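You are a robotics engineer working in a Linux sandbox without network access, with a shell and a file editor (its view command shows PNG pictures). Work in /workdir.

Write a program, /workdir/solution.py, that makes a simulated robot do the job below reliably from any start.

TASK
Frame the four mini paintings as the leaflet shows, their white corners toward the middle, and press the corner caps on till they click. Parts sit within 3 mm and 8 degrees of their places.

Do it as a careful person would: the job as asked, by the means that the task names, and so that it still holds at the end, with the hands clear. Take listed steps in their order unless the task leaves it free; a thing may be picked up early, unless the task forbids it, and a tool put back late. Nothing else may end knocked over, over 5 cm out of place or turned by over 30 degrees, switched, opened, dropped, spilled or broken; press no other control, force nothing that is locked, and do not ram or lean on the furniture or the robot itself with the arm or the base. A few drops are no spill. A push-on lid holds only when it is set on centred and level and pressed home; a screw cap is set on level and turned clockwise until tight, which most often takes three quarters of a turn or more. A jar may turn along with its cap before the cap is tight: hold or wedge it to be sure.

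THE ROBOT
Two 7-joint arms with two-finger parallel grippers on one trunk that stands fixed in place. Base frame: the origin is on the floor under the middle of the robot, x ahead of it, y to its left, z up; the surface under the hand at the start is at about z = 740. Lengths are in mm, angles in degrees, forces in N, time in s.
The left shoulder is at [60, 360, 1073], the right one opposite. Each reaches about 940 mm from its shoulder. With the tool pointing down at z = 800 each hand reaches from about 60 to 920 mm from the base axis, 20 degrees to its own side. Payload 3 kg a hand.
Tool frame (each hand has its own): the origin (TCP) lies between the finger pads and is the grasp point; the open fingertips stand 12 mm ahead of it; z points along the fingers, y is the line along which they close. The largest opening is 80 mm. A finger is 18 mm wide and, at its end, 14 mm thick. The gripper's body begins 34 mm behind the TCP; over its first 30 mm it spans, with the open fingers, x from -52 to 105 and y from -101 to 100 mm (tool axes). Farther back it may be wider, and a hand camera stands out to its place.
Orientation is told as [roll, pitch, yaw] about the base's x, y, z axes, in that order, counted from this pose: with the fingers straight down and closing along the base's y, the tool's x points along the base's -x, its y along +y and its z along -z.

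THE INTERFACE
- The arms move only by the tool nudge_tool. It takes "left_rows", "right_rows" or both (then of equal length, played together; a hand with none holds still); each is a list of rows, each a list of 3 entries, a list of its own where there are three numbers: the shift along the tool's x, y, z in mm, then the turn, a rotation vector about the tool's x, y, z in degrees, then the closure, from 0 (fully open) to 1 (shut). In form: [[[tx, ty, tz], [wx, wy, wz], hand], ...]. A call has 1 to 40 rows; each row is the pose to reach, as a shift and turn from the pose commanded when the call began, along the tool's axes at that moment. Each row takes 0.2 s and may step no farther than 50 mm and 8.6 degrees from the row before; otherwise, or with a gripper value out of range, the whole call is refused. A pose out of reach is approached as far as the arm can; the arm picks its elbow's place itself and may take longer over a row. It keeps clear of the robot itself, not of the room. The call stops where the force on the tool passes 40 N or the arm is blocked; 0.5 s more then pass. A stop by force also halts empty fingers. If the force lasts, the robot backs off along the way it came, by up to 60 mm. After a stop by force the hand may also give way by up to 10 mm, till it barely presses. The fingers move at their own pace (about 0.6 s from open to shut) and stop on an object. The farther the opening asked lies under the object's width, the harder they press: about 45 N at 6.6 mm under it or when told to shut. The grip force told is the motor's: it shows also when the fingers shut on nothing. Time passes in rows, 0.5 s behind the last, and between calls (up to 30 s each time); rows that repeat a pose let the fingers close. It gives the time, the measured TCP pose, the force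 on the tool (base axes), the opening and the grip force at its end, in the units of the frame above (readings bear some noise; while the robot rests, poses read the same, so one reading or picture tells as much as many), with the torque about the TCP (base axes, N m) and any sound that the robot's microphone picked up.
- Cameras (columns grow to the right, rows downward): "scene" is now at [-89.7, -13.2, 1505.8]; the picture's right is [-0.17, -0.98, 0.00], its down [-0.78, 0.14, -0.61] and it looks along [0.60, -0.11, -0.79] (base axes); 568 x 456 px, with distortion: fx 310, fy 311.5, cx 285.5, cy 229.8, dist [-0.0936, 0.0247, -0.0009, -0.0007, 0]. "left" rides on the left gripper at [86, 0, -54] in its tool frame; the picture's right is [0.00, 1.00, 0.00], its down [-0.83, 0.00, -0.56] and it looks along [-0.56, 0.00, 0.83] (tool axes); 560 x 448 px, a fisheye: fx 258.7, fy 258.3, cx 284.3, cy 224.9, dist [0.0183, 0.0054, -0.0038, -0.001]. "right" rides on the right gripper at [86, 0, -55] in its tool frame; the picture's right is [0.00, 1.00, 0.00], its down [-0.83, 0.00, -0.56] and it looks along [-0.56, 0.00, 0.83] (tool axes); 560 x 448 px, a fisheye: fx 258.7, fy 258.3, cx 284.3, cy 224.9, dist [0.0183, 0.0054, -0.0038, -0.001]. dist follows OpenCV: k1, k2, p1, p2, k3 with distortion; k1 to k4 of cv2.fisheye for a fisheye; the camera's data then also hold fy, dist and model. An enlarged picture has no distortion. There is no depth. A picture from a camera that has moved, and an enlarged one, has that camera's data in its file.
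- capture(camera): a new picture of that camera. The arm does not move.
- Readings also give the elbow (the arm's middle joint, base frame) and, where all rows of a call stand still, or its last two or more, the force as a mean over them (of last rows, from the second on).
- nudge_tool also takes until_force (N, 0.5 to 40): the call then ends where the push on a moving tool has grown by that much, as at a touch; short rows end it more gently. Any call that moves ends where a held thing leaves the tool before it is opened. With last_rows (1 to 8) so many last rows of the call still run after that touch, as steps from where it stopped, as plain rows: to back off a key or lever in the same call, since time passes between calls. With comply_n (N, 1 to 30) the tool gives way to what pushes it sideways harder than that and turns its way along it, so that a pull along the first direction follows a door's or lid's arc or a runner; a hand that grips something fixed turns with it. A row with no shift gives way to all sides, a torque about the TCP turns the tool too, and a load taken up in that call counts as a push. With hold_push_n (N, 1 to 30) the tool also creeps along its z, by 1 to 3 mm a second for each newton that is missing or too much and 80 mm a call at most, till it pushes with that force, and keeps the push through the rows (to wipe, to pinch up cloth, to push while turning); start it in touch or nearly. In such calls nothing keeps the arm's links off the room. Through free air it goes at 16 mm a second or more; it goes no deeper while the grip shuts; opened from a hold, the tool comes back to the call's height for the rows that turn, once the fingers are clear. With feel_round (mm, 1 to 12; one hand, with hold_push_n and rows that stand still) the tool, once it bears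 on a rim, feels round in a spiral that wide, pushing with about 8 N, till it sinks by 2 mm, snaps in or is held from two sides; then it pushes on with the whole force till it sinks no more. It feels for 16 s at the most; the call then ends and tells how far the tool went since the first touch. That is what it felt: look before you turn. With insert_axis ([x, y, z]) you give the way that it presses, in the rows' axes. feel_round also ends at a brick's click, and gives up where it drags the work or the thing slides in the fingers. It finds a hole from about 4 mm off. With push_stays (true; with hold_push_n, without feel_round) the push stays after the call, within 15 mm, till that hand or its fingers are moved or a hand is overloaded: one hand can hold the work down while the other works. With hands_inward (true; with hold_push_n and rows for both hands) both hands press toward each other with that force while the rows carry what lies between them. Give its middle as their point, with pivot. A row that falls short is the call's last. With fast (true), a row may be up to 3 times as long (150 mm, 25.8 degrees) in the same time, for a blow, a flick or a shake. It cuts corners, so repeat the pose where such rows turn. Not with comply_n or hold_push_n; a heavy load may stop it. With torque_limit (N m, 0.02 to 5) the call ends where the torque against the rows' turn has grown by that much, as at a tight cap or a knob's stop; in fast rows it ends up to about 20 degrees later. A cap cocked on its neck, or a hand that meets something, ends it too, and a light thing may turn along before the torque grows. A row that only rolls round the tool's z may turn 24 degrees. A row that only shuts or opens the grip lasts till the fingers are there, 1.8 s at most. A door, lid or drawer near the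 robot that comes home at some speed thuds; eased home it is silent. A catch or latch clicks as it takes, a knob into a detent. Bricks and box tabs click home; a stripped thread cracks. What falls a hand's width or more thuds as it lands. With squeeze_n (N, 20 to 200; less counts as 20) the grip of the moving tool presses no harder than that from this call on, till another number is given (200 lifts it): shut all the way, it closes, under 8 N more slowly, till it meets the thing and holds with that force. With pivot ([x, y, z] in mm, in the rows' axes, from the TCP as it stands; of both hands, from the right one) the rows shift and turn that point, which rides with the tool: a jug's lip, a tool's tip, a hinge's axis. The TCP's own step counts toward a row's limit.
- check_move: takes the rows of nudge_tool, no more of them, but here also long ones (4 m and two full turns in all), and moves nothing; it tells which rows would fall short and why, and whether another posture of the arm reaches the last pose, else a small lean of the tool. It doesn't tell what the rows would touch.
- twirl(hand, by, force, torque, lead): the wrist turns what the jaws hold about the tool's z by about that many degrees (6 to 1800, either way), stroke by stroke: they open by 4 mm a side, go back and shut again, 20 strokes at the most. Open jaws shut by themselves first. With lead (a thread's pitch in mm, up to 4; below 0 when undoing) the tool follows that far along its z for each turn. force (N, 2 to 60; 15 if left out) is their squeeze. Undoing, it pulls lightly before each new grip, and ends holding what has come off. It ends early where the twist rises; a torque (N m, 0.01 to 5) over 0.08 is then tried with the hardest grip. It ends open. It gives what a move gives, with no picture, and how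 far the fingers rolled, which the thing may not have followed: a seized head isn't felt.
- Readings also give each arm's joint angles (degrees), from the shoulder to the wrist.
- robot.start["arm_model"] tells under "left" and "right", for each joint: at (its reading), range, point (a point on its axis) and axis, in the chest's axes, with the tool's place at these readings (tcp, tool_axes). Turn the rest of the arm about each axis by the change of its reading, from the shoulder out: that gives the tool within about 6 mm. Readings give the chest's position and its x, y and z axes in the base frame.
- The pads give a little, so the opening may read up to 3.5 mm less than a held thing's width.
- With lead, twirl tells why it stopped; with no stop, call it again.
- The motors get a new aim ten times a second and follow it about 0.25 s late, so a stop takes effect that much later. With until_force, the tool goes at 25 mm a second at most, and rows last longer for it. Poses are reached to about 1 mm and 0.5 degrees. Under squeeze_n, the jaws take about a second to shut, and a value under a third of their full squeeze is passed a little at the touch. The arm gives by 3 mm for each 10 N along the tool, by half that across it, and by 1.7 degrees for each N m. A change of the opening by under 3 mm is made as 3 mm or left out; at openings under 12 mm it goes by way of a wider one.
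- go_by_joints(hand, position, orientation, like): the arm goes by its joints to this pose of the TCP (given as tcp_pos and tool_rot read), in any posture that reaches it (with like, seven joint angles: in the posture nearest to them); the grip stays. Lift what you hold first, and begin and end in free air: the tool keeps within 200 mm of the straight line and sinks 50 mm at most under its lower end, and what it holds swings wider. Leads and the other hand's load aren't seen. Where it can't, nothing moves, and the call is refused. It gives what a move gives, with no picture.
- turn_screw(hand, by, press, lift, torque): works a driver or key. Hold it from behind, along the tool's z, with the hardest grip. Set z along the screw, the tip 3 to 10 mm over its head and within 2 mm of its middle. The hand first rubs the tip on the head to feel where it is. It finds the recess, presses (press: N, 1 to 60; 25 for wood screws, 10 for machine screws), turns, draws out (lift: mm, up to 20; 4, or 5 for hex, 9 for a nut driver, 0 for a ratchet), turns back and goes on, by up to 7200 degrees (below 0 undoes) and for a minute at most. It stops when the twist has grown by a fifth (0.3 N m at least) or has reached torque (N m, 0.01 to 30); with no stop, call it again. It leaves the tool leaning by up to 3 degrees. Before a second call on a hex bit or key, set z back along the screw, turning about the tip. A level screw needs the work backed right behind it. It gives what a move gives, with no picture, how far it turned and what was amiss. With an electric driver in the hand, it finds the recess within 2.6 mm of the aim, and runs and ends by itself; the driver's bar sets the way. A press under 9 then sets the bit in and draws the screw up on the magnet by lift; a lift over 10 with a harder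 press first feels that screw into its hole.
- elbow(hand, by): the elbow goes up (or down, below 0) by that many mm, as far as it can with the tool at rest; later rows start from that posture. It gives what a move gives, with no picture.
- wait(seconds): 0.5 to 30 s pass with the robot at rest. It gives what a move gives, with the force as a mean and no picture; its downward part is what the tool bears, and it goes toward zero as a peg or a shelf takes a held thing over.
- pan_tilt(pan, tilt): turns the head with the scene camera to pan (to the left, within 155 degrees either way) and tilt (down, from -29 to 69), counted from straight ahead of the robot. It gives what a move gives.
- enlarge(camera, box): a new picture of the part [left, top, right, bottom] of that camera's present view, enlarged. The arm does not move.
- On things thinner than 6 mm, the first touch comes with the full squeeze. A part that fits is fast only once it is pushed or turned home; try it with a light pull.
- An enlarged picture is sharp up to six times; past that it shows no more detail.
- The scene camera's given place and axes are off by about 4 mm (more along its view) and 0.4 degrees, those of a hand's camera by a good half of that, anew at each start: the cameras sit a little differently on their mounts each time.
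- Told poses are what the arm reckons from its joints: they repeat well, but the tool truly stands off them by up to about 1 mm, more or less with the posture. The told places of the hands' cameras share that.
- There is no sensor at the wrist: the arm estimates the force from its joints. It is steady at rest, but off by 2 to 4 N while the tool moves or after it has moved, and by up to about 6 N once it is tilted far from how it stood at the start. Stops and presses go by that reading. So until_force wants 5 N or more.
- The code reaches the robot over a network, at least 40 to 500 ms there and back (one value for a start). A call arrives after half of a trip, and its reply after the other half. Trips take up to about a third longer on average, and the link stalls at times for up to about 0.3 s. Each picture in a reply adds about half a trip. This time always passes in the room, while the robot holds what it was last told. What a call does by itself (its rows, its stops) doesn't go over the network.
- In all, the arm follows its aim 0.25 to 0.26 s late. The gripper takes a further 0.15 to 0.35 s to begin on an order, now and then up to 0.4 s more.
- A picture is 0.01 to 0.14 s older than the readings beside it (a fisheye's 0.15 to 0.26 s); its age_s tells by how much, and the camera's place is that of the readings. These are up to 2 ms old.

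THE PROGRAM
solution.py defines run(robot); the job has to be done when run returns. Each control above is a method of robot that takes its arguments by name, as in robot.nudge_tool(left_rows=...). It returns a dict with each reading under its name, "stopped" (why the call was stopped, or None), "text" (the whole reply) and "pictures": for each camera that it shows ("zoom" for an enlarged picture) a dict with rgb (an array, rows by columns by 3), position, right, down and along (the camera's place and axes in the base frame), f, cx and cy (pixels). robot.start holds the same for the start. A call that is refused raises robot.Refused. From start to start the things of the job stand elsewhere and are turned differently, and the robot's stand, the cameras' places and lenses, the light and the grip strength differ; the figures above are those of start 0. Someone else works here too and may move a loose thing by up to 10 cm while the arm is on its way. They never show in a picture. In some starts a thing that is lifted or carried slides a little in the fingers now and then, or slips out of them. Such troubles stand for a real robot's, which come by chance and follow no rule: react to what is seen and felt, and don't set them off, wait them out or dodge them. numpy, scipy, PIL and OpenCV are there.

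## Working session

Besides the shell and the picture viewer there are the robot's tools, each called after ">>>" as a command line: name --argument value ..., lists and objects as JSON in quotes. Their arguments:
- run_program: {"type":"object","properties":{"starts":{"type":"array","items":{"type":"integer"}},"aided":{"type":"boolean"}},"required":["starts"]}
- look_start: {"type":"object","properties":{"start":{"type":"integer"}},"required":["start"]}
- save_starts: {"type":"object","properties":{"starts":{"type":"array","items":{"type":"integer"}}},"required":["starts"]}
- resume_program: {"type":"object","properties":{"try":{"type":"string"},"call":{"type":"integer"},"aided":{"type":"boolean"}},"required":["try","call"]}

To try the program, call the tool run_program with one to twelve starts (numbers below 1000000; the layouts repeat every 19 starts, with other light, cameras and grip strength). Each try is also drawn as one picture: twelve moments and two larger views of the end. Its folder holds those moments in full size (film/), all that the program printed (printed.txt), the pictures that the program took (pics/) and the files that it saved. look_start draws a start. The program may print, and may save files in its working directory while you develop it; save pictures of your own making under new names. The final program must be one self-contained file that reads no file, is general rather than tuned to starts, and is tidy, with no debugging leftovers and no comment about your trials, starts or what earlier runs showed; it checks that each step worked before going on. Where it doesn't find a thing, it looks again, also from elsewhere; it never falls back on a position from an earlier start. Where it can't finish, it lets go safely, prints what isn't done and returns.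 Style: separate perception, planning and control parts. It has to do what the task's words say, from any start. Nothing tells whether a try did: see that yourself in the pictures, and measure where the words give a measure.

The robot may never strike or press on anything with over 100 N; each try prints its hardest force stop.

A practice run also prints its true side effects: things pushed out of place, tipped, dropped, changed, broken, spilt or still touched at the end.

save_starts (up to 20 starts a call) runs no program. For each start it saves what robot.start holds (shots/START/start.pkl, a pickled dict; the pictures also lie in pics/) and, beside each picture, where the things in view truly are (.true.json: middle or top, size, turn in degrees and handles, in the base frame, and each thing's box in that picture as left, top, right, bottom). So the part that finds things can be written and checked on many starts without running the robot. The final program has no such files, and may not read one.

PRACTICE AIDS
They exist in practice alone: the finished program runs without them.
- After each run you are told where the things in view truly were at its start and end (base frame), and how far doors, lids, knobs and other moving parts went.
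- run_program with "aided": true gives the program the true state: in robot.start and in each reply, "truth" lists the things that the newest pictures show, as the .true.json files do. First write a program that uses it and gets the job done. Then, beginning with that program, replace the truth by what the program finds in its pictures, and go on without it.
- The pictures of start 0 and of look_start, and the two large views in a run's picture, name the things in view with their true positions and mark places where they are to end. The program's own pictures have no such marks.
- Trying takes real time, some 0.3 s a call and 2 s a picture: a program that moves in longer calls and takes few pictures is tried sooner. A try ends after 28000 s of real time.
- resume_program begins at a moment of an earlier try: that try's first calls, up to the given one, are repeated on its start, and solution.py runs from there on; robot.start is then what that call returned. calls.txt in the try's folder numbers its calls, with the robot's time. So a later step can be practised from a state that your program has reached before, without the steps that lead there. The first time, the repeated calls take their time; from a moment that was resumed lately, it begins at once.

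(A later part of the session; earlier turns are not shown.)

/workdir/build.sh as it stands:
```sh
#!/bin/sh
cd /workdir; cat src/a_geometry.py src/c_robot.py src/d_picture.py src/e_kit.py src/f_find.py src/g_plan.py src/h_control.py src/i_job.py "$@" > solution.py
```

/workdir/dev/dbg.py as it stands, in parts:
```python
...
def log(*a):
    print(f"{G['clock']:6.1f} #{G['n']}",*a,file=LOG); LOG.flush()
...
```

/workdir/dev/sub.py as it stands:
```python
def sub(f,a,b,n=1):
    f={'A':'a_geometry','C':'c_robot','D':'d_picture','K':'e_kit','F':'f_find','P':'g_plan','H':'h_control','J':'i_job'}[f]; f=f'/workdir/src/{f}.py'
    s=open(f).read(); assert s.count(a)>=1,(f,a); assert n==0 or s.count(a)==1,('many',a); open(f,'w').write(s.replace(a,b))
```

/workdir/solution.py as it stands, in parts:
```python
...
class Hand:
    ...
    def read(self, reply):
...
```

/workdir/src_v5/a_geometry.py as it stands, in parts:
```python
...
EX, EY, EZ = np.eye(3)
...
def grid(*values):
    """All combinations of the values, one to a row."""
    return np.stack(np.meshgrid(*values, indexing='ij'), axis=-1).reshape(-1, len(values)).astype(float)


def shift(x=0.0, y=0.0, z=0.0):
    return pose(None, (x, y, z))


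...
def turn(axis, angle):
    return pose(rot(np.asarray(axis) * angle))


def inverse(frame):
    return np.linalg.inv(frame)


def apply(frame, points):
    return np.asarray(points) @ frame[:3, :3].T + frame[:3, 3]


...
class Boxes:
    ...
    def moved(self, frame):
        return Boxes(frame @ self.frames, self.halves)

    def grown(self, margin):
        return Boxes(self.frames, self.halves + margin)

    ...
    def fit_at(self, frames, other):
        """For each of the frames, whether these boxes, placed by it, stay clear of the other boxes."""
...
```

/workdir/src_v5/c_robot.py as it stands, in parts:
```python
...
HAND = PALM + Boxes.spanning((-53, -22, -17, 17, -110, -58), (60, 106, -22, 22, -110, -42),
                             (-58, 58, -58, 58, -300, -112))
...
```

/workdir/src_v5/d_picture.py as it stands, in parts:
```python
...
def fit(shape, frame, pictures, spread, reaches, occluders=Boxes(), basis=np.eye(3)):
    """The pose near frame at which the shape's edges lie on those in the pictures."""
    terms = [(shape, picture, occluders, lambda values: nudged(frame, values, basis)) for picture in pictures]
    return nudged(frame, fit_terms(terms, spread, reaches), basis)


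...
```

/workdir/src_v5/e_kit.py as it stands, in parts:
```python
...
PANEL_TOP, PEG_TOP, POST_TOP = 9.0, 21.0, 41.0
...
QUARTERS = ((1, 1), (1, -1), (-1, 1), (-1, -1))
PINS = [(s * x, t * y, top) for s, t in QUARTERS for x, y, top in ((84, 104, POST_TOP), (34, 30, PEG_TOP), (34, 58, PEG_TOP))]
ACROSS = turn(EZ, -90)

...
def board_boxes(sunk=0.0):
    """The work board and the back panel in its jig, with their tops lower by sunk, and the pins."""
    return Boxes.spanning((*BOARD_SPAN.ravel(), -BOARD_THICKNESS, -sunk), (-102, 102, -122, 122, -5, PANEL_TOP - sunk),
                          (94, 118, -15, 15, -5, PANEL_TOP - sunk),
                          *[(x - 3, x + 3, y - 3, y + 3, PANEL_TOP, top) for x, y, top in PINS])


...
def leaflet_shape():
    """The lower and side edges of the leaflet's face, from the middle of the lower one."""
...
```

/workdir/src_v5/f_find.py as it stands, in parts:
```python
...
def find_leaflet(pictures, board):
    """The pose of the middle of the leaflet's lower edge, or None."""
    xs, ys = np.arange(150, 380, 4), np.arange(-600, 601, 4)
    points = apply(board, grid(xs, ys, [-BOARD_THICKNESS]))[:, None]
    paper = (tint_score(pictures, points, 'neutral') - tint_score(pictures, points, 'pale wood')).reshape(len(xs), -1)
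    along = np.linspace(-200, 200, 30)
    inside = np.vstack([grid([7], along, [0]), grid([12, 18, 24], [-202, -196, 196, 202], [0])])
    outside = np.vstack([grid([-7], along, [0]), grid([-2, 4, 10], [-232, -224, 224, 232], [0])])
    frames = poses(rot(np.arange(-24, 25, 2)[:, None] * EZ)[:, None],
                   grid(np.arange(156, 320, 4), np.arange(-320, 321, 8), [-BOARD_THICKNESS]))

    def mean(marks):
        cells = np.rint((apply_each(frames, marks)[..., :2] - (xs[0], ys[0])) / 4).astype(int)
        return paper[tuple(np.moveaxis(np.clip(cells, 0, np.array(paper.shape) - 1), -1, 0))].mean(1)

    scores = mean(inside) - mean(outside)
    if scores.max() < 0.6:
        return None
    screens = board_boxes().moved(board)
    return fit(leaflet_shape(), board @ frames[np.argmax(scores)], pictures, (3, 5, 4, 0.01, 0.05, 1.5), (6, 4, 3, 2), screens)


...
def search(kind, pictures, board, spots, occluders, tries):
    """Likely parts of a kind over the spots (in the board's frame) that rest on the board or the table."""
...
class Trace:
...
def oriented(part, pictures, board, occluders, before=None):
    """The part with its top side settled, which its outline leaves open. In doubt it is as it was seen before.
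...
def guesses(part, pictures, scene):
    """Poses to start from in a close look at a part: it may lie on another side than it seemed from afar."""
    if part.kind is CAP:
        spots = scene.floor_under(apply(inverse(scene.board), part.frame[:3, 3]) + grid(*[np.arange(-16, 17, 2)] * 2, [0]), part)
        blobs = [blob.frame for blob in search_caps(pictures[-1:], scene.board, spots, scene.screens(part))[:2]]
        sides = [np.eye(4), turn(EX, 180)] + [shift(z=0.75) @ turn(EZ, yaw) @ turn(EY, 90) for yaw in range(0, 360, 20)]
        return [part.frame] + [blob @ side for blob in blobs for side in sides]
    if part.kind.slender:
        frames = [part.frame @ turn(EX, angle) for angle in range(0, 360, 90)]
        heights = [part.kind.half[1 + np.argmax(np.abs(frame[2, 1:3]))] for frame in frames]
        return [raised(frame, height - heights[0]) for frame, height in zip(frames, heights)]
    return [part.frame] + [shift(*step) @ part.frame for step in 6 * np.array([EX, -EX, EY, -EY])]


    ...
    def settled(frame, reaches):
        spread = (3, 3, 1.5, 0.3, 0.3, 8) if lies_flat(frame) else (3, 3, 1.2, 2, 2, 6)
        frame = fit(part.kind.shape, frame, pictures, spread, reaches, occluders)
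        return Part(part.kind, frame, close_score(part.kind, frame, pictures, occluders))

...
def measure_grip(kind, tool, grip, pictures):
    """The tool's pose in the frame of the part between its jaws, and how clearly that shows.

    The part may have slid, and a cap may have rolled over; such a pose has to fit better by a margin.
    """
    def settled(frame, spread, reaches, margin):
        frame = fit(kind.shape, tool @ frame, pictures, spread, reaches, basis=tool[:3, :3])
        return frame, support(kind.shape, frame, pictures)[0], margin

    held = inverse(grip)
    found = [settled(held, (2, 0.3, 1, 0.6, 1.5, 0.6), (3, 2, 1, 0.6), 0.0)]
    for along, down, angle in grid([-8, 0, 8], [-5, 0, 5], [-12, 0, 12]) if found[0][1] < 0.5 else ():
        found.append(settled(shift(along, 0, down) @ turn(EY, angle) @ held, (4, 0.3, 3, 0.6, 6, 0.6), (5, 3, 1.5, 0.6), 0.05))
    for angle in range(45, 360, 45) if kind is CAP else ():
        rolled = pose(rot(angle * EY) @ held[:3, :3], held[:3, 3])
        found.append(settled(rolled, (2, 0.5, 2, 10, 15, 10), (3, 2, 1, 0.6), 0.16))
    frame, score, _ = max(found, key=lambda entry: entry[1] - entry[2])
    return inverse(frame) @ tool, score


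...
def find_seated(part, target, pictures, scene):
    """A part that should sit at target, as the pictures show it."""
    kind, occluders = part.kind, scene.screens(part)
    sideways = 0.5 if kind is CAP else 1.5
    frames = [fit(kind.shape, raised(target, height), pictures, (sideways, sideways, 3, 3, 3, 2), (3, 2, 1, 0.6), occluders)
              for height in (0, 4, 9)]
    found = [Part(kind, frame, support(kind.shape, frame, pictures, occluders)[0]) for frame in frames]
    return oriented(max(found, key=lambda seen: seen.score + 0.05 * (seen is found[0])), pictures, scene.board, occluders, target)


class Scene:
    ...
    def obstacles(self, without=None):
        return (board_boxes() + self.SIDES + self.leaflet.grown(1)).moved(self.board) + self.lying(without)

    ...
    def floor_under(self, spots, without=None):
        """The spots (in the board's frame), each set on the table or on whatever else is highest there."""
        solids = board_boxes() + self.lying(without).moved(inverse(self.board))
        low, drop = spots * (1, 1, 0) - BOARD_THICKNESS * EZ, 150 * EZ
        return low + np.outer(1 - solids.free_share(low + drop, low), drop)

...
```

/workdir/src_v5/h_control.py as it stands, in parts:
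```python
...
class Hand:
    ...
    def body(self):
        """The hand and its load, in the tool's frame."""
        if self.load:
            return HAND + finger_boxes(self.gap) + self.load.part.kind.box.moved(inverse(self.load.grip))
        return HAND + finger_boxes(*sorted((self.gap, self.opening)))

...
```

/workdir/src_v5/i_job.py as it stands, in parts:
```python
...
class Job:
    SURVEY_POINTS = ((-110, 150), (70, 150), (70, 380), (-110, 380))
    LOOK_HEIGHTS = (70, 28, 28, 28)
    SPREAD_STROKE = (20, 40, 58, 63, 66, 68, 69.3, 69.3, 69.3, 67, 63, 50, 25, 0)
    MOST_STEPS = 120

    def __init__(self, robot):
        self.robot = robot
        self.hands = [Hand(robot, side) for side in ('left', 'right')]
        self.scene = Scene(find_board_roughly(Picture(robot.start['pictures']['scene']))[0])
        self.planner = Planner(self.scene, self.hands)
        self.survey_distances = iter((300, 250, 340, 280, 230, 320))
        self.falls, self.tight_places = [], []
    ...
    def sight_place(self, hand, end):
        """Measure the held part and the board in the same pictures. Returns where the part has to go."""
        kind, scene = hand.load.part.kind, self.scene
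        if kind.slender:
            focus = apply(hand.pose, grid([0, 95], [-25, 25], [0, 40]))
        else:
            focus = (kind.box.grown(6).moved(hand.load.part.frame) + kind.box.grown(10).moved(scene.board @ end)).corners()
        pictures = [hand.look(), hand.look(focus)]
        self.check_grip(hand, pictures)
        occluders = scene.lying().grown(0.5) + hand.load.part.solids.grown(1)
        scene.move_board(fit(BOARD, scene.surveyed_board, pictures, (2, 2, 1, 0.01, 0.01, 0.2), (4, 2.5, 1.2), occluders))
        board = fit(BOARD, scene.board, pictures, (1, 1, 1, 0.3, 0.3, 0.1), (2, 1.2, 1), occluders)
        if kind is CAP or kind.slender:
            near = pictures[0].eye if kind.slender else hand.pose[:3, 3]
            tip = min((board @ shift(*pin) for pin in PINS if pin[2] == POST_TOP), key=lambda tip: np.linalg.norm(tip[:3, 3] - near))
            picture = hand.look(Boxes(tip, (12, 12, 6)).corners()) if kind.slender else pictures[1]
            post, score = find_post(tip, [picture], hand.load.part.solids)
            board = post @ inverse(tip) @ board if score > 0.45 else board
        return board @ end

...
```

```bash
cd /workdir && cat src/g_plan.py
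```

```text
# ======================================================================================
# Planning: grips, reach, where a part goes next, and the way there
# ======================================================================================

# A hold is a way to have a part between the jaws: the tool's pose in the part's frame (grip) and in the
# room (tool), the part's width there, the opening to come with, and a cost. Costs of about 1 are mild.
HOLD = np.dtype([('grip', float, (4, 4)), ('tool', float, (4, 4)), ('width', float), ('opening', float),
                 ('cost', float)])
# The gap between a finger and the part, the margin round the finger, and the cost of having no more room.
ROOMS = ((10.0, 5.0, 0.0), (6.0, 4.0, 0.15), (3.5, 2.5, 0.5), (1.75, 1.5, 1.2), (1.75, 0.3, 2.0), (1.0, 0.2, 3.5))
CRUISE_HEIGHT = 62.0
DRAG_LENGTH = 28.0
DETOUR_COST = 3.5
QUARTER_TURN_COST = 5.5
MOST_TRIES = 3


def as_holds(entries):
    return np.array(entries, HOLD).view(np.recarray)


def joined(holds):
    return np.concatenate(holds).view(np.recarray)


def box_holds(kind, middle, half, axis):
    """The holds across one axis of a box within a part."""
    holds, width = [], 2 * half[axis]
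    for side, angle in itertools.product((-1, 1), range(0, 360, 10)):
        closing = side * np.eye(3)[axis]
        rotation = axes(rot(closing * angle) @ np.eye(3)[axis - 1], closing)
        across, along = rotation[:, 0], rotation[:, 2]
        spare = max(3.5, np.abs(across) @ half - 9)
        for offset in np.linspace(-spare, spare, 3 if spare < 8 else 5 if spare < 40 else 11):
            entry = np.min((half + offset * across * np.sign(along)) / np.maximum(np.abs(along), 1e-6))
            for depth, cost in ((4.3, 1.8), (8, 0.9), (11, 0.1), (14, 0.0))[0 if kind.slender and angle % 90 == 0 else 1:]:
                grip = pose(rotation, middle + offset * across + (depth - 12 - entry) * along)
                cost += (np.linalg.norm(middle + offset * across) / (4 + 0.6 * kind.half[0])) ** 2
                holds.append((grip, grip, width, width, cost))
    holds = as_holds(holds)
    return holds[(finger_boxes(width + 0.2).grown((1.5, 0, 0)) + HAND.grown(3)).fit_at(holds.grip, kind.solids)]


def cap_holds():
    """The holds across a cap. They cost the more, the less of its wall lies between the pads."""
    holds, wall = [], np.outer(np.linspace(-6.75, 4.35, 12), EZ)
    for side, angle, across, along in grid([-1, 1], range(0, 360, 5), range(-6, 7, 3), np.arange(4.75, 11, 1.5)):
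        grip = pose(axes(rot(EY * angle) @ EX, side * EY)) @ shift(-across, 0, -along)
        x, _, z = apply(inverse(grip), wall).T
        covered = np.mean((np.abs(x) < 8) & (z < 10))
        if covered > 0.45:
            holds.append((grip, grip, CAP.size[1], CAP.size[1], 2 * (1 - covered) ** 2 + (across / 7) ** 2))
    return as_holds(holds)


@cache
def holds_of(kind):
    """All the holds of a kind of part."""
    if kind is CAP:
        return cap_holds()
    if not kind.slender:
        return joined([box_holds(kind, np.zeros(3), kind.half, axis) for axis in range(3)])
    return joined([box_holds(kind, np.zeros(3), kind.half - LAP_LENGTH * EX, axis) for axis in (1, 2)])


def loose_cap_holds(holds, cap):
    """Holds that start askew or aside of a cap, which the closing jaws then turn or sweep into line."""
    lying, middle = abs(tilt(cap) - 90) < 45, shift(*cap[:3, 3])
    found = []
    for skew, aside in [(s, 0) for s in ((-20, -10, 10, 20) if lying else (-5, 5))] + [(0, a) for a in (-28, -14, 14, 28)]:
        found.append(holds.copy())
        found[-1].tool = middle @ turn(EZ, skew) @ inverse(middle) @ holds.tool @ shift(y=aside)
        found[-1].opening += lying * abs(skew) / 4 + 2 * abs(aside)
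        found[-1].cost += lying * (skew / 15) ** 2 + abs(aside) / 14
    return found


def pitch_of(tools):
    """How far each tool leans about its closing axis; above zero its camera's side is raised."""
    return np.degrees(np.arctan2(tools[..., 2, 0], -tools[..., 2, 2]))


def roll_of(tools):
    """How far each tool's closing axis is off the level."""
    return np.abs(angle_between(tools[..., :3, 1], EZ) - 90)


def in_line(tools, tool, distance=8.0, angle=9.0):
    """Which of the tool poses lie straight over or under another one, and are turned as it is."""
    return ((np.linalg.norm(tools[..., :2, 3] - tool[:2, 3], axis=-1) < distance)
            & (np.sum(tools[..., :3, :3] * tool[:3, :3], axis=(-2, -1)) > 1 + 2 * np.cos(np.radians(angle))))


def leaning_tools(yaws, pitches):
    """Tool poses at the origin, for each yaw and pitch."""
    return poses(rot(np.outer(yaws, EZ))[:, None] @ TOOL_DOWN @ rot(np.outer(pitches, EY)), np.zeros(3))


def room_for(tools, widths, spans, obstacles, rooms=ROOMS):
    """For each tool pose, the cost of the room that the hand has there and the opening that fits it.

    The jaws have to open wider than span, and to close down to width.
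    """
    costs, openings = np.full(len(tools), np.inf), np.zeros(len(tools))
    clear = HAND.fit_at(tools, obstacles)
    for width, span in set(zip(widths, spans)):
        rows = np.nonzero(clear & (widths == width) & (spans == span))[0]
        for gap, margin, cost in rooms[::-1]:
            opening = min(80.0, span + 2 * gap)
            fingers = finger_boxes(width, opening).grown((0.6 * margin, margin, 1.5))
            rows = rows[fingers.fit_at(tools[rows], obstacles)]
            costs[rows], openings[rows] = cost, opening
    rows = np.nonzero(np.isfinite(costs))[0]
    for margin, cost in ((12.0, 0.8), (5.0, 1.2), (2.5, 2.5)):
        rows = rows[~HAND.grown(margin).fit_at(tools[rows], obstacles)]
        costs[rows] += cost
    return costs, openings


def cheapest(costs, finish, chunk, limit=None):
    """The cheapest move that finish(rows) gives. It adds the costs that take long to work out, to a chunk at a time."""
    order = np.argsort(costs)[:np.isfinite(costs).sum()][:limit]
    best = None
    for first in range(0, len(order), chunk):
        if best and best.cost < costs[order[first]] + 0.6:
            break
        best = better(best, finish(order[first:first + chunk]))
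    return best


def better(*moves):
    return min((move for move in moves if move and np.isfinite(move.cost)), key=lambda move: move.cost, default=None)


class Reach:
    """What tool poses cost one arm."""

    def __init__(self, kinematics):
        self.kinematics = kinematics
        self.known, self.failed = {}, []

    def joints(self, tools):
        """Roughly the joint angles for each tool pose; not numbers where it is out of reach."""
        cells = np.rint(np.hstack([tools[:, :3, 3] / 12, tools[:, :3, 1] / 0.08, tools[:, :3, 2] / 0.08]))
        keys = [cell.tobytes() for cell in cells.astype(np.int16)]
        new = {key: tool for key, tool in zip(keys, tools) if key not in self.known}
        if new:
            joints, reached = self.kinematics.solve(list(new.values()))
            self.known.update(zip(new, np.where(reached[:, None], joints, np.nan)))
        return np.array([self.known[key] for key in keys]).reshape(-1, 7)

    def strain(self, tools, wrist):
        """The cost of each tool pose, coming from the last joint's angle wrist.

        Besides the joints' limits, it shuns an elbow that leans back to where the cameras have not looked.
        """
        joints = self.joints(tools)
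        middle = (self.kinematics.low[6] + self.kinematics.high[6]) / 2
        limits = ((joints[:, 1], 70, 90), (joints[:, 1], 2, -9), (np.abs(joints[:, 2]), 12, 40),
                  (joints[:, 3], 155, 166), (joints[:, 3], 65, 45), (np.abs(joints[:, 4]), 60, 115),
                  (joints[:, 5], 15, -8), (np.abs(joints[:, 6] - middle), 110, 132))
        costs = sum(np.maximum((angles - easy) / (hard - easy), 0) ** 2 for angles, easy, hard in limits)
        costs += np.abs(joints[:, 6] - wrist) / 300
        for tool in self.failed:
            costs += 3.0 * in_line(tools, tool, 15, 17)
        return np.nan_to_num(costs, nan=np.inf)


@dataclass
class Move:
    """What a hand does with a part: it brings it to target and opens to opening.

    There the part is fitted to its place, or taken over by the other hand, or else set down.
    A part that is dragged is not gripped at all.
    """

    cost: float
    hand: object
    hold: np.record
    target: np.ndarray
    opening: float
    place: np.ndarray = None
    takeover: np.record = None
    dragged: bool = False


class Planner:
    """Chooses poses and paths for the hands from what is known of the scene. It moves nothing."""

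    def __init__(self, scene, hands):
        self.scene, self.hands = scene, hands
        self.bases = sum((arm_base_boxes(hand.kinematics.shoulder) for hand in hands), Boxes())

    def other(self, hand):
        return self.hands[1 - self.hands.index(hand)]

    def obstacles(self, without=None):
        """What a hand at work must keep clear of, also when it is lifted from there."""
        return self.scene.obstacles(without) + self.bases + self.bases.moved(shift(z=-85))

    def holds_on(self, part):
        """The holds on a loose part that a hand has room for, with their openings."""
        spins = part.kind.symmetries[:(len(part.kind.symmetries) + 1) // 2]
        holds = joined([holds_of(part.kind)] * len(spins))
        holds.tool = part.frame @ np.repeat(spins, len(holds) // len(spins), axis=0) @ holds.grip
        pitch, roll = pitch_of(holds.tool), roll_of(holds.tool)
        holds.cost += (pitch / 60) ** 2 + (roll / (6 if part.kind is CAP else 25)) ** 2
        holds = holds[(pitch > -32) & (pitch < 62) & (roll < (8 if part.kind is CAP else 30))]
        if part.kind is CAP and self.scene.overhang(part) > 0:
            holds = joined([holds, *loose_cap_holds(holds, part.frame)])
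        costs, holds.opening = room_for(holds.tool, holds.width, holds.opening, self.obstacles(part))
        holds.cost += costs
        return holds[np.isfinite(costs)]

    def within_reach(self, hand, holds, part):
        """The holds that a hand can get to, with what that costs it."""
        sideways = apply(inverse(self.scene.board), part.frame[:3, 3])[1]
        holds = holds[np.argsort(holds.cost)[:6000]]
        holds.cost += hand.reach.strain(holds.tool, hand.joints[6]) + 0.5 * hand.parked
        holds.cost += np.maximum(-hand.outward * sideways - 250, 0) / 50 + 0.7 * ~in_line(holds.tool, hand.pose)
        return holds[np.isfinite(holds.cost)]

    def first_move(self, part):
        """The best way to bring a loose part nearer to its place, or None."""
        holds = self.holds_on(part)
        choices = [(hand, self.within_reach(hand, holds, part)) for hand in self.hands]
        best = self.best_use(part, choices, part.kind in self.scene.step())
        if part.kind.slender and lies_flat(part.frame) and self.scene.overhang(part) > 0:
            best = better(best, *[self.dragging(hand, part) for hand in self.hands])
        return best

    def dragging(self, hand, part):
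        """The best move that draws a rail away from the board's edge, under the tips of the shut fingers.

        This suits a rail on its side; one that stands on its narrow face tends to tip and jam.
        """
        middle = part.frame[:3, 3]
        pull = DRAG_LENGTH * off_board_direction(self.scene.board, part.frame)
        tools = shift(*middle + EZ * (np.abs(part.frame[2, :3]) @ part.kind.half + 12)) @ leaning_tools(
            heading(part.frame) + np.array([90, 270]), [0])
        holds = self.within_reach(hand, as_holds([(inverse(part.frame) @ tool, tool, 0, 0, 0) for tool in tools]), part)
        obstacles = self.obstacles(part)
        holds = holds[HAND.grown(5).fit_at(holds.tool, obstacles) & HAND.grown(5).fit_at(shift(*pull) @ holds.tool, obstacles)]
        if not len(holds) or part.solids.moved(shift(*pull + 5 * EZ)).touching(obstacles).any():
            return None
        hold = holds[np.argmin(holds.cost)]
        turns_left = np.rint(tilt(part.frame) / 90)
        cost = hold.cost + DETOUR_COST * (1 + part.detours) + QUARTER_TURN_COST * turns_left + (1 if turns_left == 1 else 5)
        return Move(cost, hand, hold, shift(*pull) @ part.frame, 0.0, dragged=True)

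    @staticmethod
    def present_hold(hand):
        return as_holds([(hand.load.grip, hand.pose, hand.load.width, hand.load.width, 0.0)])

    def next_move(self, hand):
        """The best thing to do with the part that a hand holds, or None. A grip that keeps failing is given up."""
        may_fit = hand.load.part.kind in self.scene.step() and hand.load.tries < MOST_TRIES
        return self.best_use(hand.load.part, [(hand, self.present_hold(hand))], may_fit)

    def putting_away(self, hand):
        return self.setting_down(hand, hand.load.part, self.present_hold(hand))

    def best_use(self, part, choices, may_fit):
        best = better(*[self.fitting(hand, part, holds) for hand, holds in choices if may_fit])
        if best is None or best.cost > DETOUR_COST + 1:
            best = better(best, *[self.setting_down(hand, part, holds) for hand, holds in choices])
            if part.kind.slender:
                best = better(best, *[self.handing_over(hand, part, holds[tilt(holds.grip) < 120])
                                      for hand, holds in choices])
        return best

    def fitting(self, hand, part, holds):
        """The best move straight to a free place."""
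        kind, obstacles = part.kind, self.obstacles(part)
        ends = [(place, place @ spin) for place in self.scene.free_places(kind)
                for spin in kind.symmetries[::1 + (kind is CAP)]]
        targets = self.scene.board @ np.array([end for _, end in ends])
        pitch = pitch_of(holds.grip)
        unseen = np.maximum(inverse(holds.grip)[:, 0, 3] + kind.half[0] - 95, 0)
        suitable = ((roll_of(holds.grip) < 6) & (pitch > -27) & (pitch < 33)
                    & (np.linalg.norm(holds.grip[:, :2, 3], axis=1) < 33))
        costs = np.where(suitable, holds.cost + (pitch / 22) ** 2 + unseen / 30, np.inf)

        def finish(rows):
            i, j = grid(rows, range(len(targets))).astype(int).T
            tools = targets[j] @ holds.grip[i]
            wrists = np.repeat(hand.reach.joints(holds.tool[rows])[:, 6], len(targets))
            totals = costs[i] + hand.reach.strain(tools, np.nan_to_num(wrists))
            totals += np.linalg.norm((tools - holds.tool[i])[:, :3, 3], axis=1) / 1000
            near = np.nonzero(totals < totals.min() + 2)[0]
            if not len(near):
                return None
            widths = holds.width[i[near]]
            room, openings = room_for(tools[near], widths, widths, obstacles, ROOMS[1:5])
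            best = np.argmin(totals[near] + 0.3 * room)
            k = near[best]
            return Move(totals[k] + 0.3 * room[best], hand, holds[i[k]], targets[j[k]], openings[best], ends[j[k]][0])

        return cheapest(costs, finish, 30)

    def setting_down(self, hand, part, holds):
        """The best move to a free spot of the board, where the part ends as near upright as the hold allows."""
        kind, board, obstacles = part.kind, self.scene.board, self.obstacles(part)
        pitches = np.arange(-25, 56, 5)
        leans = leaning_tools([0], pitches)
        attitudes = leans @ inverse(holds.grip)[:, None]
        ups = attitudes[..., 2, :3]
        heights = np.abs(ups) @ kind.half
        lowest = apply_each(leans, (HAND.grown(4) + finger_boxes(0).grown(1.8)).corners())[..., 2].min(1)
        heights = np.maximum(heights, attitudes[..., 2, 3] - lowest)
        rest = kind.half[np.argmax(np.abs(ups), axis=-1)]
        turns_left = np.rint(tilt(attitudes) / 90)
        costs = (holds.cost[:, None] + DETOUR_COST * (1 + part.detours) + (heights - rest) / 2 + (pitches / 60) ** 2
                 + (QUARTER_TURN_COST + DETOUR_COST * part.detours) * turns_left)
        aslant = np.abs(ups).max(-1) < np.cos(np.radians(np.where(turns_left > 0, 17, 27)))
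        costs[(heights > rest + 8) | (rest > 26) | aslant] = np.inf
        spots = board @ poses(rot(np.outer(np.arange(0, 360, 30), EZ))[:, None],
                              grid(np.arange(-140, 121, 26), np.arange(-320, 321, 32), [0]))
        awkward = np.linalg.norm(spots[:, :2, 3] - part.frame[:2, 3], axis=1) / 600
        for arm in self.hands:
            distance = np.linalg.norm(spots[:, :2, 3] - arm.kinematics.shoulder[:2], axis=1)
            awkward += np.minimum(np.maximum(np.abs(distance - 550) - 130, 0) / 100, 1.0)

        def finish(rows):
            i, j = np.unravel_index(rows[0], costs.shape)
            resting = pose(attitudes[i, j, :3, :3], heights[i, j] * EZ)
            patch = Boxes(shift(z=21), (*(np.abs(resting[:2, :3]) @ kind.half + 22), 20))
            on_board = off_board(apply_each(inverse(board) @ spots, patch.grown(-12).corners())).max((1, 2)) < 0
            free = np.nonzero(on_board)[0][patch.fit_at(spots[on_board], obstacles)]
            cramped = awkward[free] + 0.8 * ~patch.grown((20, 20, 0)).fit_at(spots[free], obstacles)
            if turns_left[i, j]:
                cramped += 2.0 * ~patch.grown((105, 15, 0)).fit_at(spots[free], obstacles)
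            free, cramped = free[np.argsort(cramped)[:240]], np.sort(cramped)[:240]
            tools = spots[free] @ resting @ holds.grip[i]
            widths = np.full(len(free), holds.width[i])
            room, openings = room_for(tools, widths, widths, obstacles, ROOMS[1:3])
            wrist = np.nan_to_num(hand.reach.joints(holds.tool[[i]])[0, 6])
            totals = costs[i, j] + cramped + room + hand.reach.strain(tools, wrist)
            if not len(free):
                return None
            k = np.argmin(totals)
            return Move(totals[k], hand, holds[i], spots[free[k]] @ resting, openings[k])

        return cheapest(costs.ravel(), finish, 1, 16)

    def handing_over(self, hand, part, holds):
        """The best move that lets the other hand take a rail over from a quarter turn round it."""
        taker, obstacles = self.other(hand), self.obstacles(part)
        square = holds_of(part.kind)[np.abs(holds_of(part.kind).grip[:, 0, 2]) < 0.05]
        square.opening = square.width + 24
        square.cost += (QUARTER_TURN_COST * np.rint(2 - tilt(square.grip) / 90)
                        + DETOUR_COST * (np.abs(square.grip[:, 0, 3]) > 33))
        middle = (hand.kinematics.shoulder + taker.kinematics.shoulder) / 2
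        meetings = poses(rot(np.outer(np.arange(0, 360, 20), EZ))[:, None],
                         grid([400, 480, 560], [-70, 0, 70], [170, 270]) + (*middle[:2], self.scene.board[2, 3]))

        def finish(rows):
            hold = holds[rows[0]]
            giver = (HAND + finger_boxes(hold.width, hold.width + 24)).grown(5).moved(hold.grip)
            options = square[np.abs(square.grip[:, :3, 2] @ hold.grip[:3, 2]) < 0.2]
            body = HAND + finger_boxes(18, 48)
            options = options[body.fit_at(options.grip, giver) & body.fit_at(options.grip @ shift(z=-40), giver)]
            moves = []
            for option in options[np.argsort(options.cost)[:6]]:
                targets = meetings @ pose(swing(hold.grip[:3, 2] + option.grip[:3, 2], -EZ))
                targets = targets[(targets @ hold.grip)[:, 1, 2] * hand.outward < -0.45]
                totals = hold.cost + option.cost + DETOUR_COST + np.zeros(len(targets))
                for arm, tools in ((hand, targets @ hold.grip), (taker, targets @ option.grip)):
                    totals += arm.reach.strain(tools, arm.joints[6])
                    totals[~HAND.grown(30).fit_at(tools, obstacles)] = np.inf
                if len(targets):
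                    moves.append(Move(totals.min(), hand, hold, targets[np.argmin(totals)], hold.width + 24,
                                      takeover=option))
            return better(*moves)

        far_out = np.maximum(1 - np.abs(holds.grip[:, 0, 3]) / (0.6 * part.kind.half[0]), 0)
        return cheapest(np.where(np.abs(holds.grip[:, 0, 2]) < 0.4, holds.cost + 6 * far_out, np.inf), finish, 1, 30)

    def spreading(self, place, stroke):
        """The best hand and tool pose for moving the shut fingers along a short rail's place, that far either way."""
        tools = self.scene.board @ raised(place, 4) @ leaning_tools([0, 180], [0])
        clear = np.all([HAND.grown(4).fit_at(tools @ shift(x), self.obstacles()) for x in (-stroke, stroke)], axis=0)
        costs = np.array([hand.reach.strain(tools, hand.joints[6]) + hand.parked + 100 * ~clear for hand in self.hands])
        i, j = np.unravel_index(np.argmin(costs), costs.shape)
        return self.hands[i], tools[j]

    def hidden(self, hand, tool, point):
        """How much of what lies round a point the board and the frame hide from the camera of a hand at tool."""
        ring = point + 6 * rot(np.outer(np.arange(0, 360, 45), EZ)) @ EX
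        return self.scene.fixed().hide((tool @ hand.mount)[:3, 3], ring).mean()

    def view(self, hand, point, distance, earlier=()):
        """The cost and the tool pose of a view of a point from above, from that distance and unlike earlier pictures."""
        pitches, offsets = np.array([0, 15, 30]), distance * grid([-0.25, 0, 0.25], [-0.25, 0, 0.25], [0])
        tools = leaning_tools(np.arange(0, 360, 20), pitches)
        sighted = apply(hand.mount, distance * EZ)
        tools = poses(tools[:, None, :3, :3], (point - tools[:, :3, :3] @ sighted)[:, None] + offsets)
        costs = (hand.reach.strain(tools, hand.joints[6]) + np.abs(pitch_of(tools) - 15) / 50
                 + np.resize(2 * np.linalg.norm(offsets, axis=1) / distance, len(tools)))
        for picture in earlier:
            costs += 3 * np.maximum(1 - angle_between((tools @ hand.mount)[:, :3, 3] - point, picture.eye - point) / 40, 0)
        costs[~(HAND + finger_boxes(80)).grown(15).fit_at(tools, self.obstacles())] = np.inf
        return min(((costs[k] + 5 * self.hidden(hand, tools[k], point), tools[k]) for k in np.argsort(costs)[:100]),
                   key=lambda entry: entry[0])

    def parking(self, hand):
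        """Tool poses off to the hand's own side, with the elbow ahead of the shoulder, the best first."""
        spot = apply(self.scene.board, (0, 510 * hand.outward, 320))
        spot[0] = hand.kinematics.shoulder[0] + 540
        tools = pose(None, spot) @ leaning_tools(np.arange(0, 360, 30), [0])
        middle = (hand.kinematics.low[6] + hand.kinematics.high[6]) / 2
        return tools[np.argsort(hand.reach.strain(tools, (2 * hand.joints[6] + middle) / 3))[:3]]

    def routes(self, hand, goal):
        """Paths on which a hand and its load get to a pose without touching anything, the plainest first."""
        other = self.other(hand)
        obstacles = self.scene.obstacles() + self.bases + other.body().moved(other.pose)
        body = hand.body()
        joints = hand.kinematics.solve(goal)[0][0]
        shares = np.linspace(0, 1, 3 + int(np.abs(joints - hand.joints).max() / 20))
        plain = hand.kinematics.forward(hand.joints + shares[:, None] * (joints - hand.joints))[0]
        plain[0], plain[-1] = hand.aim, goal
        under = plain[:, 2, 3] - apply_each(plain, body.corners())[..., 2].min(1)
        plain[:, 2, 3] = np.maximum(hand.aim[2, 3] + shares * (goal - hand.aim)[2, 3],
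                                    self.scene.board[2, 3] + CRUISE_HEIGHT + under)
        distance, angle = apart(hand.aim, goal)
        paths = [[goal]] if distance < 70 and angle < 30 else []
        for detour in ((0, 0, 0), (0, 0, 50), (-80, 0, 30), (80, 0, 30), (-160, 0, 60), (0, 100 * hand.outward, 90)):
            paths.append([plain[0], *(shift(*detour) @ plain[1:-1]), plain[-1], goal])
        for margin in (12, 1):
            for path in paths:
                steps = np.array(dense([hand.aim, *path], 20))
                ends = np.minimum(*[np.linalg.norm(steps[:, :2, 3] - end[:2, 3], axis=1) for end in (hand.aim, goal)])
                if body.grown(margin).fit_at(steps[ends > 30], obstacles).all() and HAND.fit_at(steps, obstacles).all():
                    yield path
```

```bash
cd /workdir && ./build.sh && python3 - <<'E'
import ast,re,collections
src=open('solution.py').read(); t=ast.parse(src)
names=[]
for n in ast.walk(t):
    if isinstance(n,(ast.FunctionDef,ast.ClassDef)): names.append(n.name)
for n in t.body:
    if isinstance(n,ast.Assign):
        for x in ast.walk(n):
            if isinstance(x,ast.Name) and isinstance(x.ctx,ast.Store): names.append(x.id)
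for n in ast.walk(t):
    if isinstance(n,ast.Attribute) and isinstance(n.ctx,ast.Store): names.append(n.attr)
for n in sorted(set(names)):
    c=len(re.findall(r'\b'+re.escape(n)+r'\b',src))
    if c<2: print('unused',n)
# unused params
for f in ast.walk(t):
    if isinstance(f,ast.FunctionDef):
        used={x.id for x in ast.walk(f) if isinstance(x,ast.Name) and isinstance(x.ctx,ast.Load)}
        for a in f.args.args:
            if a.arg not in used and a.arg not in('self','cls'): print('param',f.name,a.arg)
        st={x.id for x in ast.walk(f) if isinstance(x,ast.Name) and isinstance(x.ctx,ast.Store)}
        for s in st-used-{'_'}: print('local',f.name,s)
E
python3 -m pyflakes solution.py 2>&1 | head; awk 'length>125{print FILENAME": "FNR" "length}' src/*.py; head -5 solution.py; grep -n "#" solution.py | grep -v "====" 
```

```text
unused __add__
unused __len__
unused __post_init__
unused run
python3.13: No module named pyflakes
src/e_kit.py: 14 126
src/f_find.py: 149 127
src/f_find.py: 474 129
src/f_find.py: 513 127
src/f_find.py: 535 130
src/g_plan.py: 245 127
src/i_job.py: 304 133
import itertools
from dataclasses import dataclass
from functools import cache, cached_property

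import cv2
10:# Geometry. Poses are 4 x 4 matrices, lengths mm, angles degrees.
196:# The robot's own shape and kinematics
281:# Perception: pictures, and fitting outlines to their edges
553:# The kit and its leaflet. The board's frame lies on top of the work board, under the
554:# middle of the back panel, with x toward the panel's hanger.
742:# Perception: finding the board, the leaflet and the parts
748:# The ranges of log(red / green) and log(green / blue), measured against the bare work board.
1166:# Perception: close looks at a single part
1382:# Planning: grips, reach, where a part goes next, and the way there
1385:# A hold is a way to have a part between the jaws: the tool's pose in the part's frame (grip) and in the
1386:# room (tool), the part's width there, the opening to come with, and a cost. Costs of about 1 are mild.
1389:# The gap between a finger and the part, the margin round the finger, and the cost of having no more room.
1819:# Control: the hands
2001:# Control: the job
2022:    # ---------------------------------------------------------------------------------- moving about
2067:    # ---------------------------------------------------------------------------------- looking
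2167:    # ---------------------------------------------------------------------------------- taking a part
2230:    # ---------------------------------------------------------------------------------- bringing it somewhere
2419:    # ---------------------------------------------------------------------------------- the whole
```

```bash
cd /workdir; ls shots | tr '\n' ' '; ls pics | head -30; sed -n 1,272p src/d_picture.py | head -130
```

```text
0 1 10 11 12 13 14 15 16 17 18 2 3 4 42 43 47 5 6 7 8 9 

# ======================================================================================
# Perception: pictures, and fitting outlines to their edges
# ======================================================================================

def told_frame(shot):
    """The pose that the robot tells for the camera of a picture."""
    told = np.column_stack([shot['right'], shot['down'], shot['along']])
    return pose(Rotation.from_matrix(told).as_matrix(), shot['position'])


class Picture:
    """A picture with the pose of its camera. blinds are boxes of the robot that stand in its view."""

    FAINT = 0.022
    DIRECTIONS = 8

    def __init__(self, shot, frame=None, blinds=Boxes(), grey=(100.0, 100.0, 100.0)):
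        self.frame = told_frame(shot) if frame is None else frame
        self.rgb = shot['rgb'].astype(np.float32)
        self.size = np.array(self.rgb.shape[1::-1])
        self.focal = np.array([shot['f'], shot.get('fy', shot['f'])])
        self.centre = np.array([shot['cx'], shot['cy']])
        self.model, self.dist = shot.get('model'), shot.get('dist')
        self.blinds, self.grey = blinds, np.array(grey)
        self._blurred = {}

    @property
    def eye(self):
        return self.frame[:3, 3]

    def correct(self, change):
        self.frame, self.blinds = change @ self.frame, self.blinds.moved(change)

    def project(self, points):
        """The pixel of each point, and whether it lies in the picture."""
        local = (np.asarray(points) - self.eye) @ self.frame[:3, :3]
        x, y, z = local[..., 0], local[..., 1], local[..., 2]
        if self.model == 'fisheye':
            radius = np.hypot(x, y) + 1e-9
            angle = np.arctan2(radius, z)
            scale = angle * np.polyval([*self.dist[::-1], 1.0], angle * angle) / radius
            u, v, ahead = x * scale, y * scale, angle < 1.05
        else:
            ahead = z > 0.3 * np.hypot(x, y)
            z = np.maximum(z, 1.0)
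            u, v = x / z, y / z
            if self.model:
                k1, k2, p1, p2, k3 = self.dist
                r2 = np.minimum(u * u + v * v, 4.0)
                scale = 1 + r2 * (k1 + r2 * (k2 + r2 * k3))
                u, v = (u * scale + 2 * p1 * u * v + p2 * (r2 + 2 * u * u),
                        v * scale + p1 * (r2 + 2 * v * v) + 2 * p2 * u * v)
        pixels = np.stack([u, v], axis=-1) * self.focal + self.centre
        return pixels, ahead & np.all((pixels > 3) & (pixels < self.size - 4), axis=-1)

    def shows(self, points, *occluders):
        seen = self.project(points)[1]
        for boxes in (self.blinds, *occluders):
            seen &= ~boxes.hide(self.eye, points)
        return seen

    def sample(self, pixels, blur=0.6):
        """The colours at an array of pixels."""
        if blur not in self._blurred:
            self._blurred[blur] = cv2.GaussianBlur(self.rgb, (0, 0), blur)
        flat = np.asarray(pixels, np.float32).reshape(-1, 2)
        padded = np.resize(flat, (len(flat) // 1024 + 1, 1024, 2))
        colours = cv2.remap(self._blurred[blur], padded, None, cv2.INTER_LINEAR, borderMode=cv2.BORDER_REPLICATE)
        return colours.reshape(-1, 3)[:len(flat)].reshape(*np.shape(pixels)[:-1], 3)

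    def colours(self, points, blur=0.6):
        """The colours at points in the room, balanced so that the work board is (1, 1, 1)."""
        return self.sample(self.project(points)[0], blur) / self.grey

    @classmethod
    def edge_strength(cls, slope, slant, colour):
        """From 0 to 1, how clear an edge is, given the change of colour per pixel across and along it."""
        contrast = np.maximum(slope - 1.2 * slant, 0) / (np.linalg.norm(colour, axis=-1) + 30)
        return contrast ** 2 / (contrast ** 2 + cls.FAINT ** 2)

    @cached_property
    def edge_maps(self):
        """For each direction and pixel, how clearly an edge runs that way nearby."""
        smooth = cv2.GaussianBlur(self.rgb, (0, 0), 0.7)
        down, right = np.gradient(smooth, axis=(0, 1))
        maps = []
        for angle in np.arange(self.DIRECTIONS) * np.pi / self.DIRECTIONS:
            c, s = np.float32(np.cos(angle)), np.float32(np.sin(angle))
            slope, slant = np.linalg.norm(c * down - s * right, axis=2), np.linalg.norm(c * right + s * down, axis=2)
            strength = cv2.GaussianBlur(self.edge_strength(slope, slant, smooth), (0, 0), 0.8)
            maps.append(cv2.dilate(strength, np.ones((3, 3))))
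        return np.array(maps)

    @cached_property
    def spot_map(self):
        """For each pixel, how clearly a small dark spot lies nearby."""
        light = np.log(cv2.GaussianBlur(self.rgb.mean(2), (0, 0), 0.7) + 4)
        lines = [np.ones((1, 15)), np.ones((15, 1)), np.eye(11), np.eye(11)[::-1]]
        depth = np.min([cv2.morphologyEx(light, cv2.MORPH_BLACKHAT, line.astype(np.uint8)) for line in lines], axis=0)
        return cv2.dilate(np.clip(depth / 0.4 - 0.2, 0, 1), np.ones((5, 5)))

    def cells(self, pixels):
        return tuple(np.moveaxis(np.clip(np.rint(pixels).astype(int), 0, self.size - 1), -1, 0)[::-1])

    def dark_spots(self, points):
        return self.spot_map[self.cells(self.project(points)[0])]

    def edges(self, points, tangents):
        """How clearly an edge runs near each point along its tangent."""
        pixels = self.project(points)[0]
        along = self.project(points + tangents)[0] - pixels
        way = np.rint(np.arctan2(along[..., 1], along[..., 0]) / np.pi * self.DIRECTIONS).astype(int)
        return self.edge_maps[(way % self.DIRECTIONS, *self.cells(pixels))]


class Shape:
    """What shows of a thing: sharp edges, turned surfaces, and the solids that hide them."""

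    def __init__(self, solids=Boxes()):
        self.solids = solids
        self.points, self.tangents = np.empty((2, 0, 3))
        self.normals = np.empty((0, 2, 3))
        self.weights = np.empty(0)
        self.turned, self.holes = np.empty((0, 6)), np.empty((0, 4))

    def add(self, points, tangents, first, second, weight):
        points, tangents, first, second = np.broadcast_arrays(points, tangents, first, second)
        self.points = np.vstack([self.points, points])
```

```bash
cd /workdir && python3 - <<'E'
import glob,re
n=0
for f in sorted(glob.glob('runs/0[12]*/log.txt')):
    L=open(f).read().split('\n'); kind=None; tg=None; out=[]
    if any('DROPPED' in l for l in L): continue
    for i,l in enumerate(L):
        m=re.search(r'FETCH (\w+ ?[a-z]*) ',l)
        if m: kind=m.group(1)
        if 'squeeze_n' in l: tg=float(l.split()[0])
        if 'has slipped' in l:
            nxt=next((x for x in L[i:i+40] if 'found' in x),'')
            out.append(f"   {kind} dt {float(l.split()[0])-tg:.1f} {re.findall(r"\['.*",l)[0][:50]} | {nxt[12:70]}")
    if L[-2:] and 'END' in L[-2]: print(f.split('/')[1],sum('PLACED' in l for l in L)); 
    for o in out: print(o)
E
```

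```text
011_start8 0
012_start8 1
013_start3 1
014_start46 16
014_start51 16
014_start52 6
014_start53 16
016_start43 16
   long rail dt 3.9 ['fit_in', 'travel', 'follow_route', 'go', 'check_ |   found long rail 0.23 [  5.4 243.8  12.1] y172 t0 | true 
   short rail dt 2.0 ['fetch', 'take', 'rise', 'go', 'check_load'] |   found short rail 0.28 [  -3.1 -235.8   12.1] y29 t0 | tr
016_start44 16
   long rail dt 3.8 ['fit_in', 'travel', 'follow_route', 'go', 'check_ |   found long rail 0.26 [-15.  280.1  12.2] y176 t0 | true 
   short rail dt 4.2 ['fit_in', 'travel', 'follow_route', 'go', 'check_ |   found short rail 0.67 [ -78.8 -335.4   12.3] y128 t0 | t
016_start45 16
   spacer dt 1.7 ['fetch', 'take', 'rise', 'go', 'check_load'] |  found spacer 0.88 [-61.4 191.2   9.6] y93 t0 | true space
   pink painting dt 1.9 ['fetch', 'take', 'rise', 'go', 'check_load'] |   found pink painting 0.70 [135.3 211.1   7.3] y-83 t0 | t
016_start47 0
018_start43 0
019_start43 0
020_start43 14
   cap dt 1.8 ['fetch', 'take', 'rise', 'go', 'check_load'] |   found cap 0.59 [-82.3 103.3  47.7] y-0 t0 | true corner 
   cap dt 51.8 ['set_down', 'travel', 'follow_route', 'go', 'chec |   found cap 0.48 [-91.   99.7  39.7] y-0 t0 | true corner 
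   cap dt 4.1 ['fit_in', 'travel', 'follow_route', 'go', 'check_ |   found cap 0.35 [-65.5  25.5  15.7] y-0 t0 | true spacer 
   cap dt 95.7 ['set_down', 'travel', 'follow_route', 'go', 'chec |    found cap 0.70 [ -61.2 -194.4    6.7] y-0 t0 | true cor
020_start47 16
020_start49 16
020_start50 16
021_start43 4
022_start100 16
   long rail dt 1.8 ['fetch', 'take', 'rise', 'go', 'check_load'] |   found long rail 0.32 [-79.  188.   11.9] y2 t0 
022_start105 16
022_start111 16
022_start113 16
   pink painting dt 4.9 ['set_down', 'travel', 'follow_route', 'go', 'chec |   found pink painting 0.72 [-120.5 -196.7    7.6] y179 t0 
   blue painting dt 3.6 ['fit_in', 'travel', 'follow_route', 'go', 'check_ |   found blue painting 0.64 [  79.  -158.8    7.7] y-89 t0 
```

```bash
cd /workdir && cat dev/sub.py && python3 - <<'E'
exec(open('dev/sub.py').read())
sub('A','import itertools\nfrom dataclasses','''"""Frames four mini paintings as the kit's leaflet shows: spacers, paintings, long rails, short rails, corner caps.

Perception fits the outlines of the board and the parts to the pictures of the hands' cameras. Planning chooses grips,
detours and paths from that scene. Control carries out one step at a time, checks it, and looks again after a setback.
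"""

import itertools
from dataclasses''')
sub('K','''PINS = [(s * x, t * y, top) for s, t in QUARTERS for x, y, top in ((84, 104, POST_TOP), (34, 30, PEG_TOP), (34, 58, PEG_TOP))]''',
'''PINS = [(s * x, t * y, top) for s, t in QUARTERS
        for x, y, top in ((84, 104, POST_TOP), (34, 30, PEG_TOP), (34, 58, PEG_TOP))]''')
sub('F','''    screens = board_boxes().moved(board)
    return fit(leaflet_shape(), board @ frames[np.argmax(scores)], pictures, (3, 5, 4, 0.01, 0.05, 1.5), (6, 4, 3, 2), screens)''',
'''    rough, screens = board @ frames[np.argmax(scores)], board_boxes().moved(board)
    return fit(leaflet_shape(), rough, pictures, (3, 5, 4, 0.01, 0.05, 1.5), (6, 4, 3, 2), screens)''')
sub('F','''        spots = scene.floor_under(apply(inverse(scene.board), part.frame[:3, 3]) + grid(*[np.arange(-16, 17, 2)] * 2, [0]), part)
''','''        middle = apply(inverse(scene.board), part.frame[:3, 3])
        spots = scene.floor_under(middle + grid(*[np.arange(-16, 17, 2)] * 2, [0]), part)
''')
sub('F','''        found.append(settled(shift(along, 0, down) @ turn(EY, angle) @ held, (4, 0.3, 3, 0.6, 6, 0.6), (5, 3, 1.5, 0.6), 0.05))
''','''        slid = shift(along, 0, down) @ turn(EY, angle) @ held
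        found.append(settled(slid, (4, 0.3, 3, 0.6, 6, 0.6), (5, 3, 1.5, 0.6), 0.05))
''')
sub('F','''    return oriented(max(found, key=lambda seen: seen.score + 0.05 * (seen is found[0])), pictures, scene.board, occluders, target)
''','''    best = max(found, key=lambda seen: seen.score + 0.05 * (seen is found[0]))
    return oriented(best, pictures, scene.board, occluders, target)
''')
sub('P','''        obstacles = self.obstacles(part)
        holds = holds[HAND.grown(5).fit_at(holds.tool, obstacles) & HAND.grown(5).fit_at(shift(*pull) @ holds.tool, obstacles)]
''','''        obstacles, body = self.obstacles(part), HAND.grown(5)
        holds = holds[body.fit_at(holds.tool, obstacles) & body.fit_at(shift(*pull) @ holds.tool, obstacles)]
''')
sub('J','''            tip = min((board @ shift(*pin) for pin in PINS if pin[2] == POST_TOP), key=lambda tip: np.linalg.norm(tip[:3, 3] - near))
''','''            tips = [board @ shift(x, y, top) for x, y, top in PINS if top == POST_TOP]
            tip = min(tips, key=lambda tip: np.linalg.norm(tip[:3, 3] - near))
''')
sub('J','MOST_STEPS = 120','MOST_STEPS = 100')
E
awk 'length>120{print FILENAME": "FNR" "length}' src/*.py; for s in 100 111 113 105; do grep -cE "FETCH|  next|SURVEY" runs/022_start$s/log.txt; done
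```

```text
def sub(f,a,b,n=1):
    f={'A':'a_geometry','C':'c_robot','D':'d_picture','K':'e_kit','F':'f_find','P':'g_plan','H':'h_control','J':'i_job'}[f]; f=f'/workdir/src/{f}.py'
    s=open(f).read(); assert s.count(a)>=1,(f,a); assert n==0 or s.count(a)==1,('many',a); open(f,'w').write(s.replace(a,b))
src/f_find.py: 85 125
src/f_find.py: 164 121
src/f_find.py: 323 122
src/f_find.py: 355 125
src/f_find.py: 423 121
src/f_find.py: 440 121
src/f_find.py: 451 121
src/f_find.py: 527 121
src/f_find.py: 534 124
src/f_find.py: 605 125
src/g_plan.py: 38 123
src/g_plan.py: 72 123
src/g_plan.py: 250 124
src/g_plan.py: 395 121
src/g_plan.py: 403 123
src/i_job.py: 134 124
src/i_job.py: 146 123
src/i_job.py: 175 123
src/i_job.py: 187 123
src/i_job.py: 254 122
src/i_job.py: 296 123
src/i_job.py: 300 122
src/i_job.py: 394 121
src/i_job.py: 397 123
src/i_job.py: 487 123
39
39
42
41
```

```bash
cd /workdir && ./build.sh dev/dbg.py && python3 -m py_compile solution.py && rm -rf src_v5 && cp -r src src_v5
```

```text
(no output)
```

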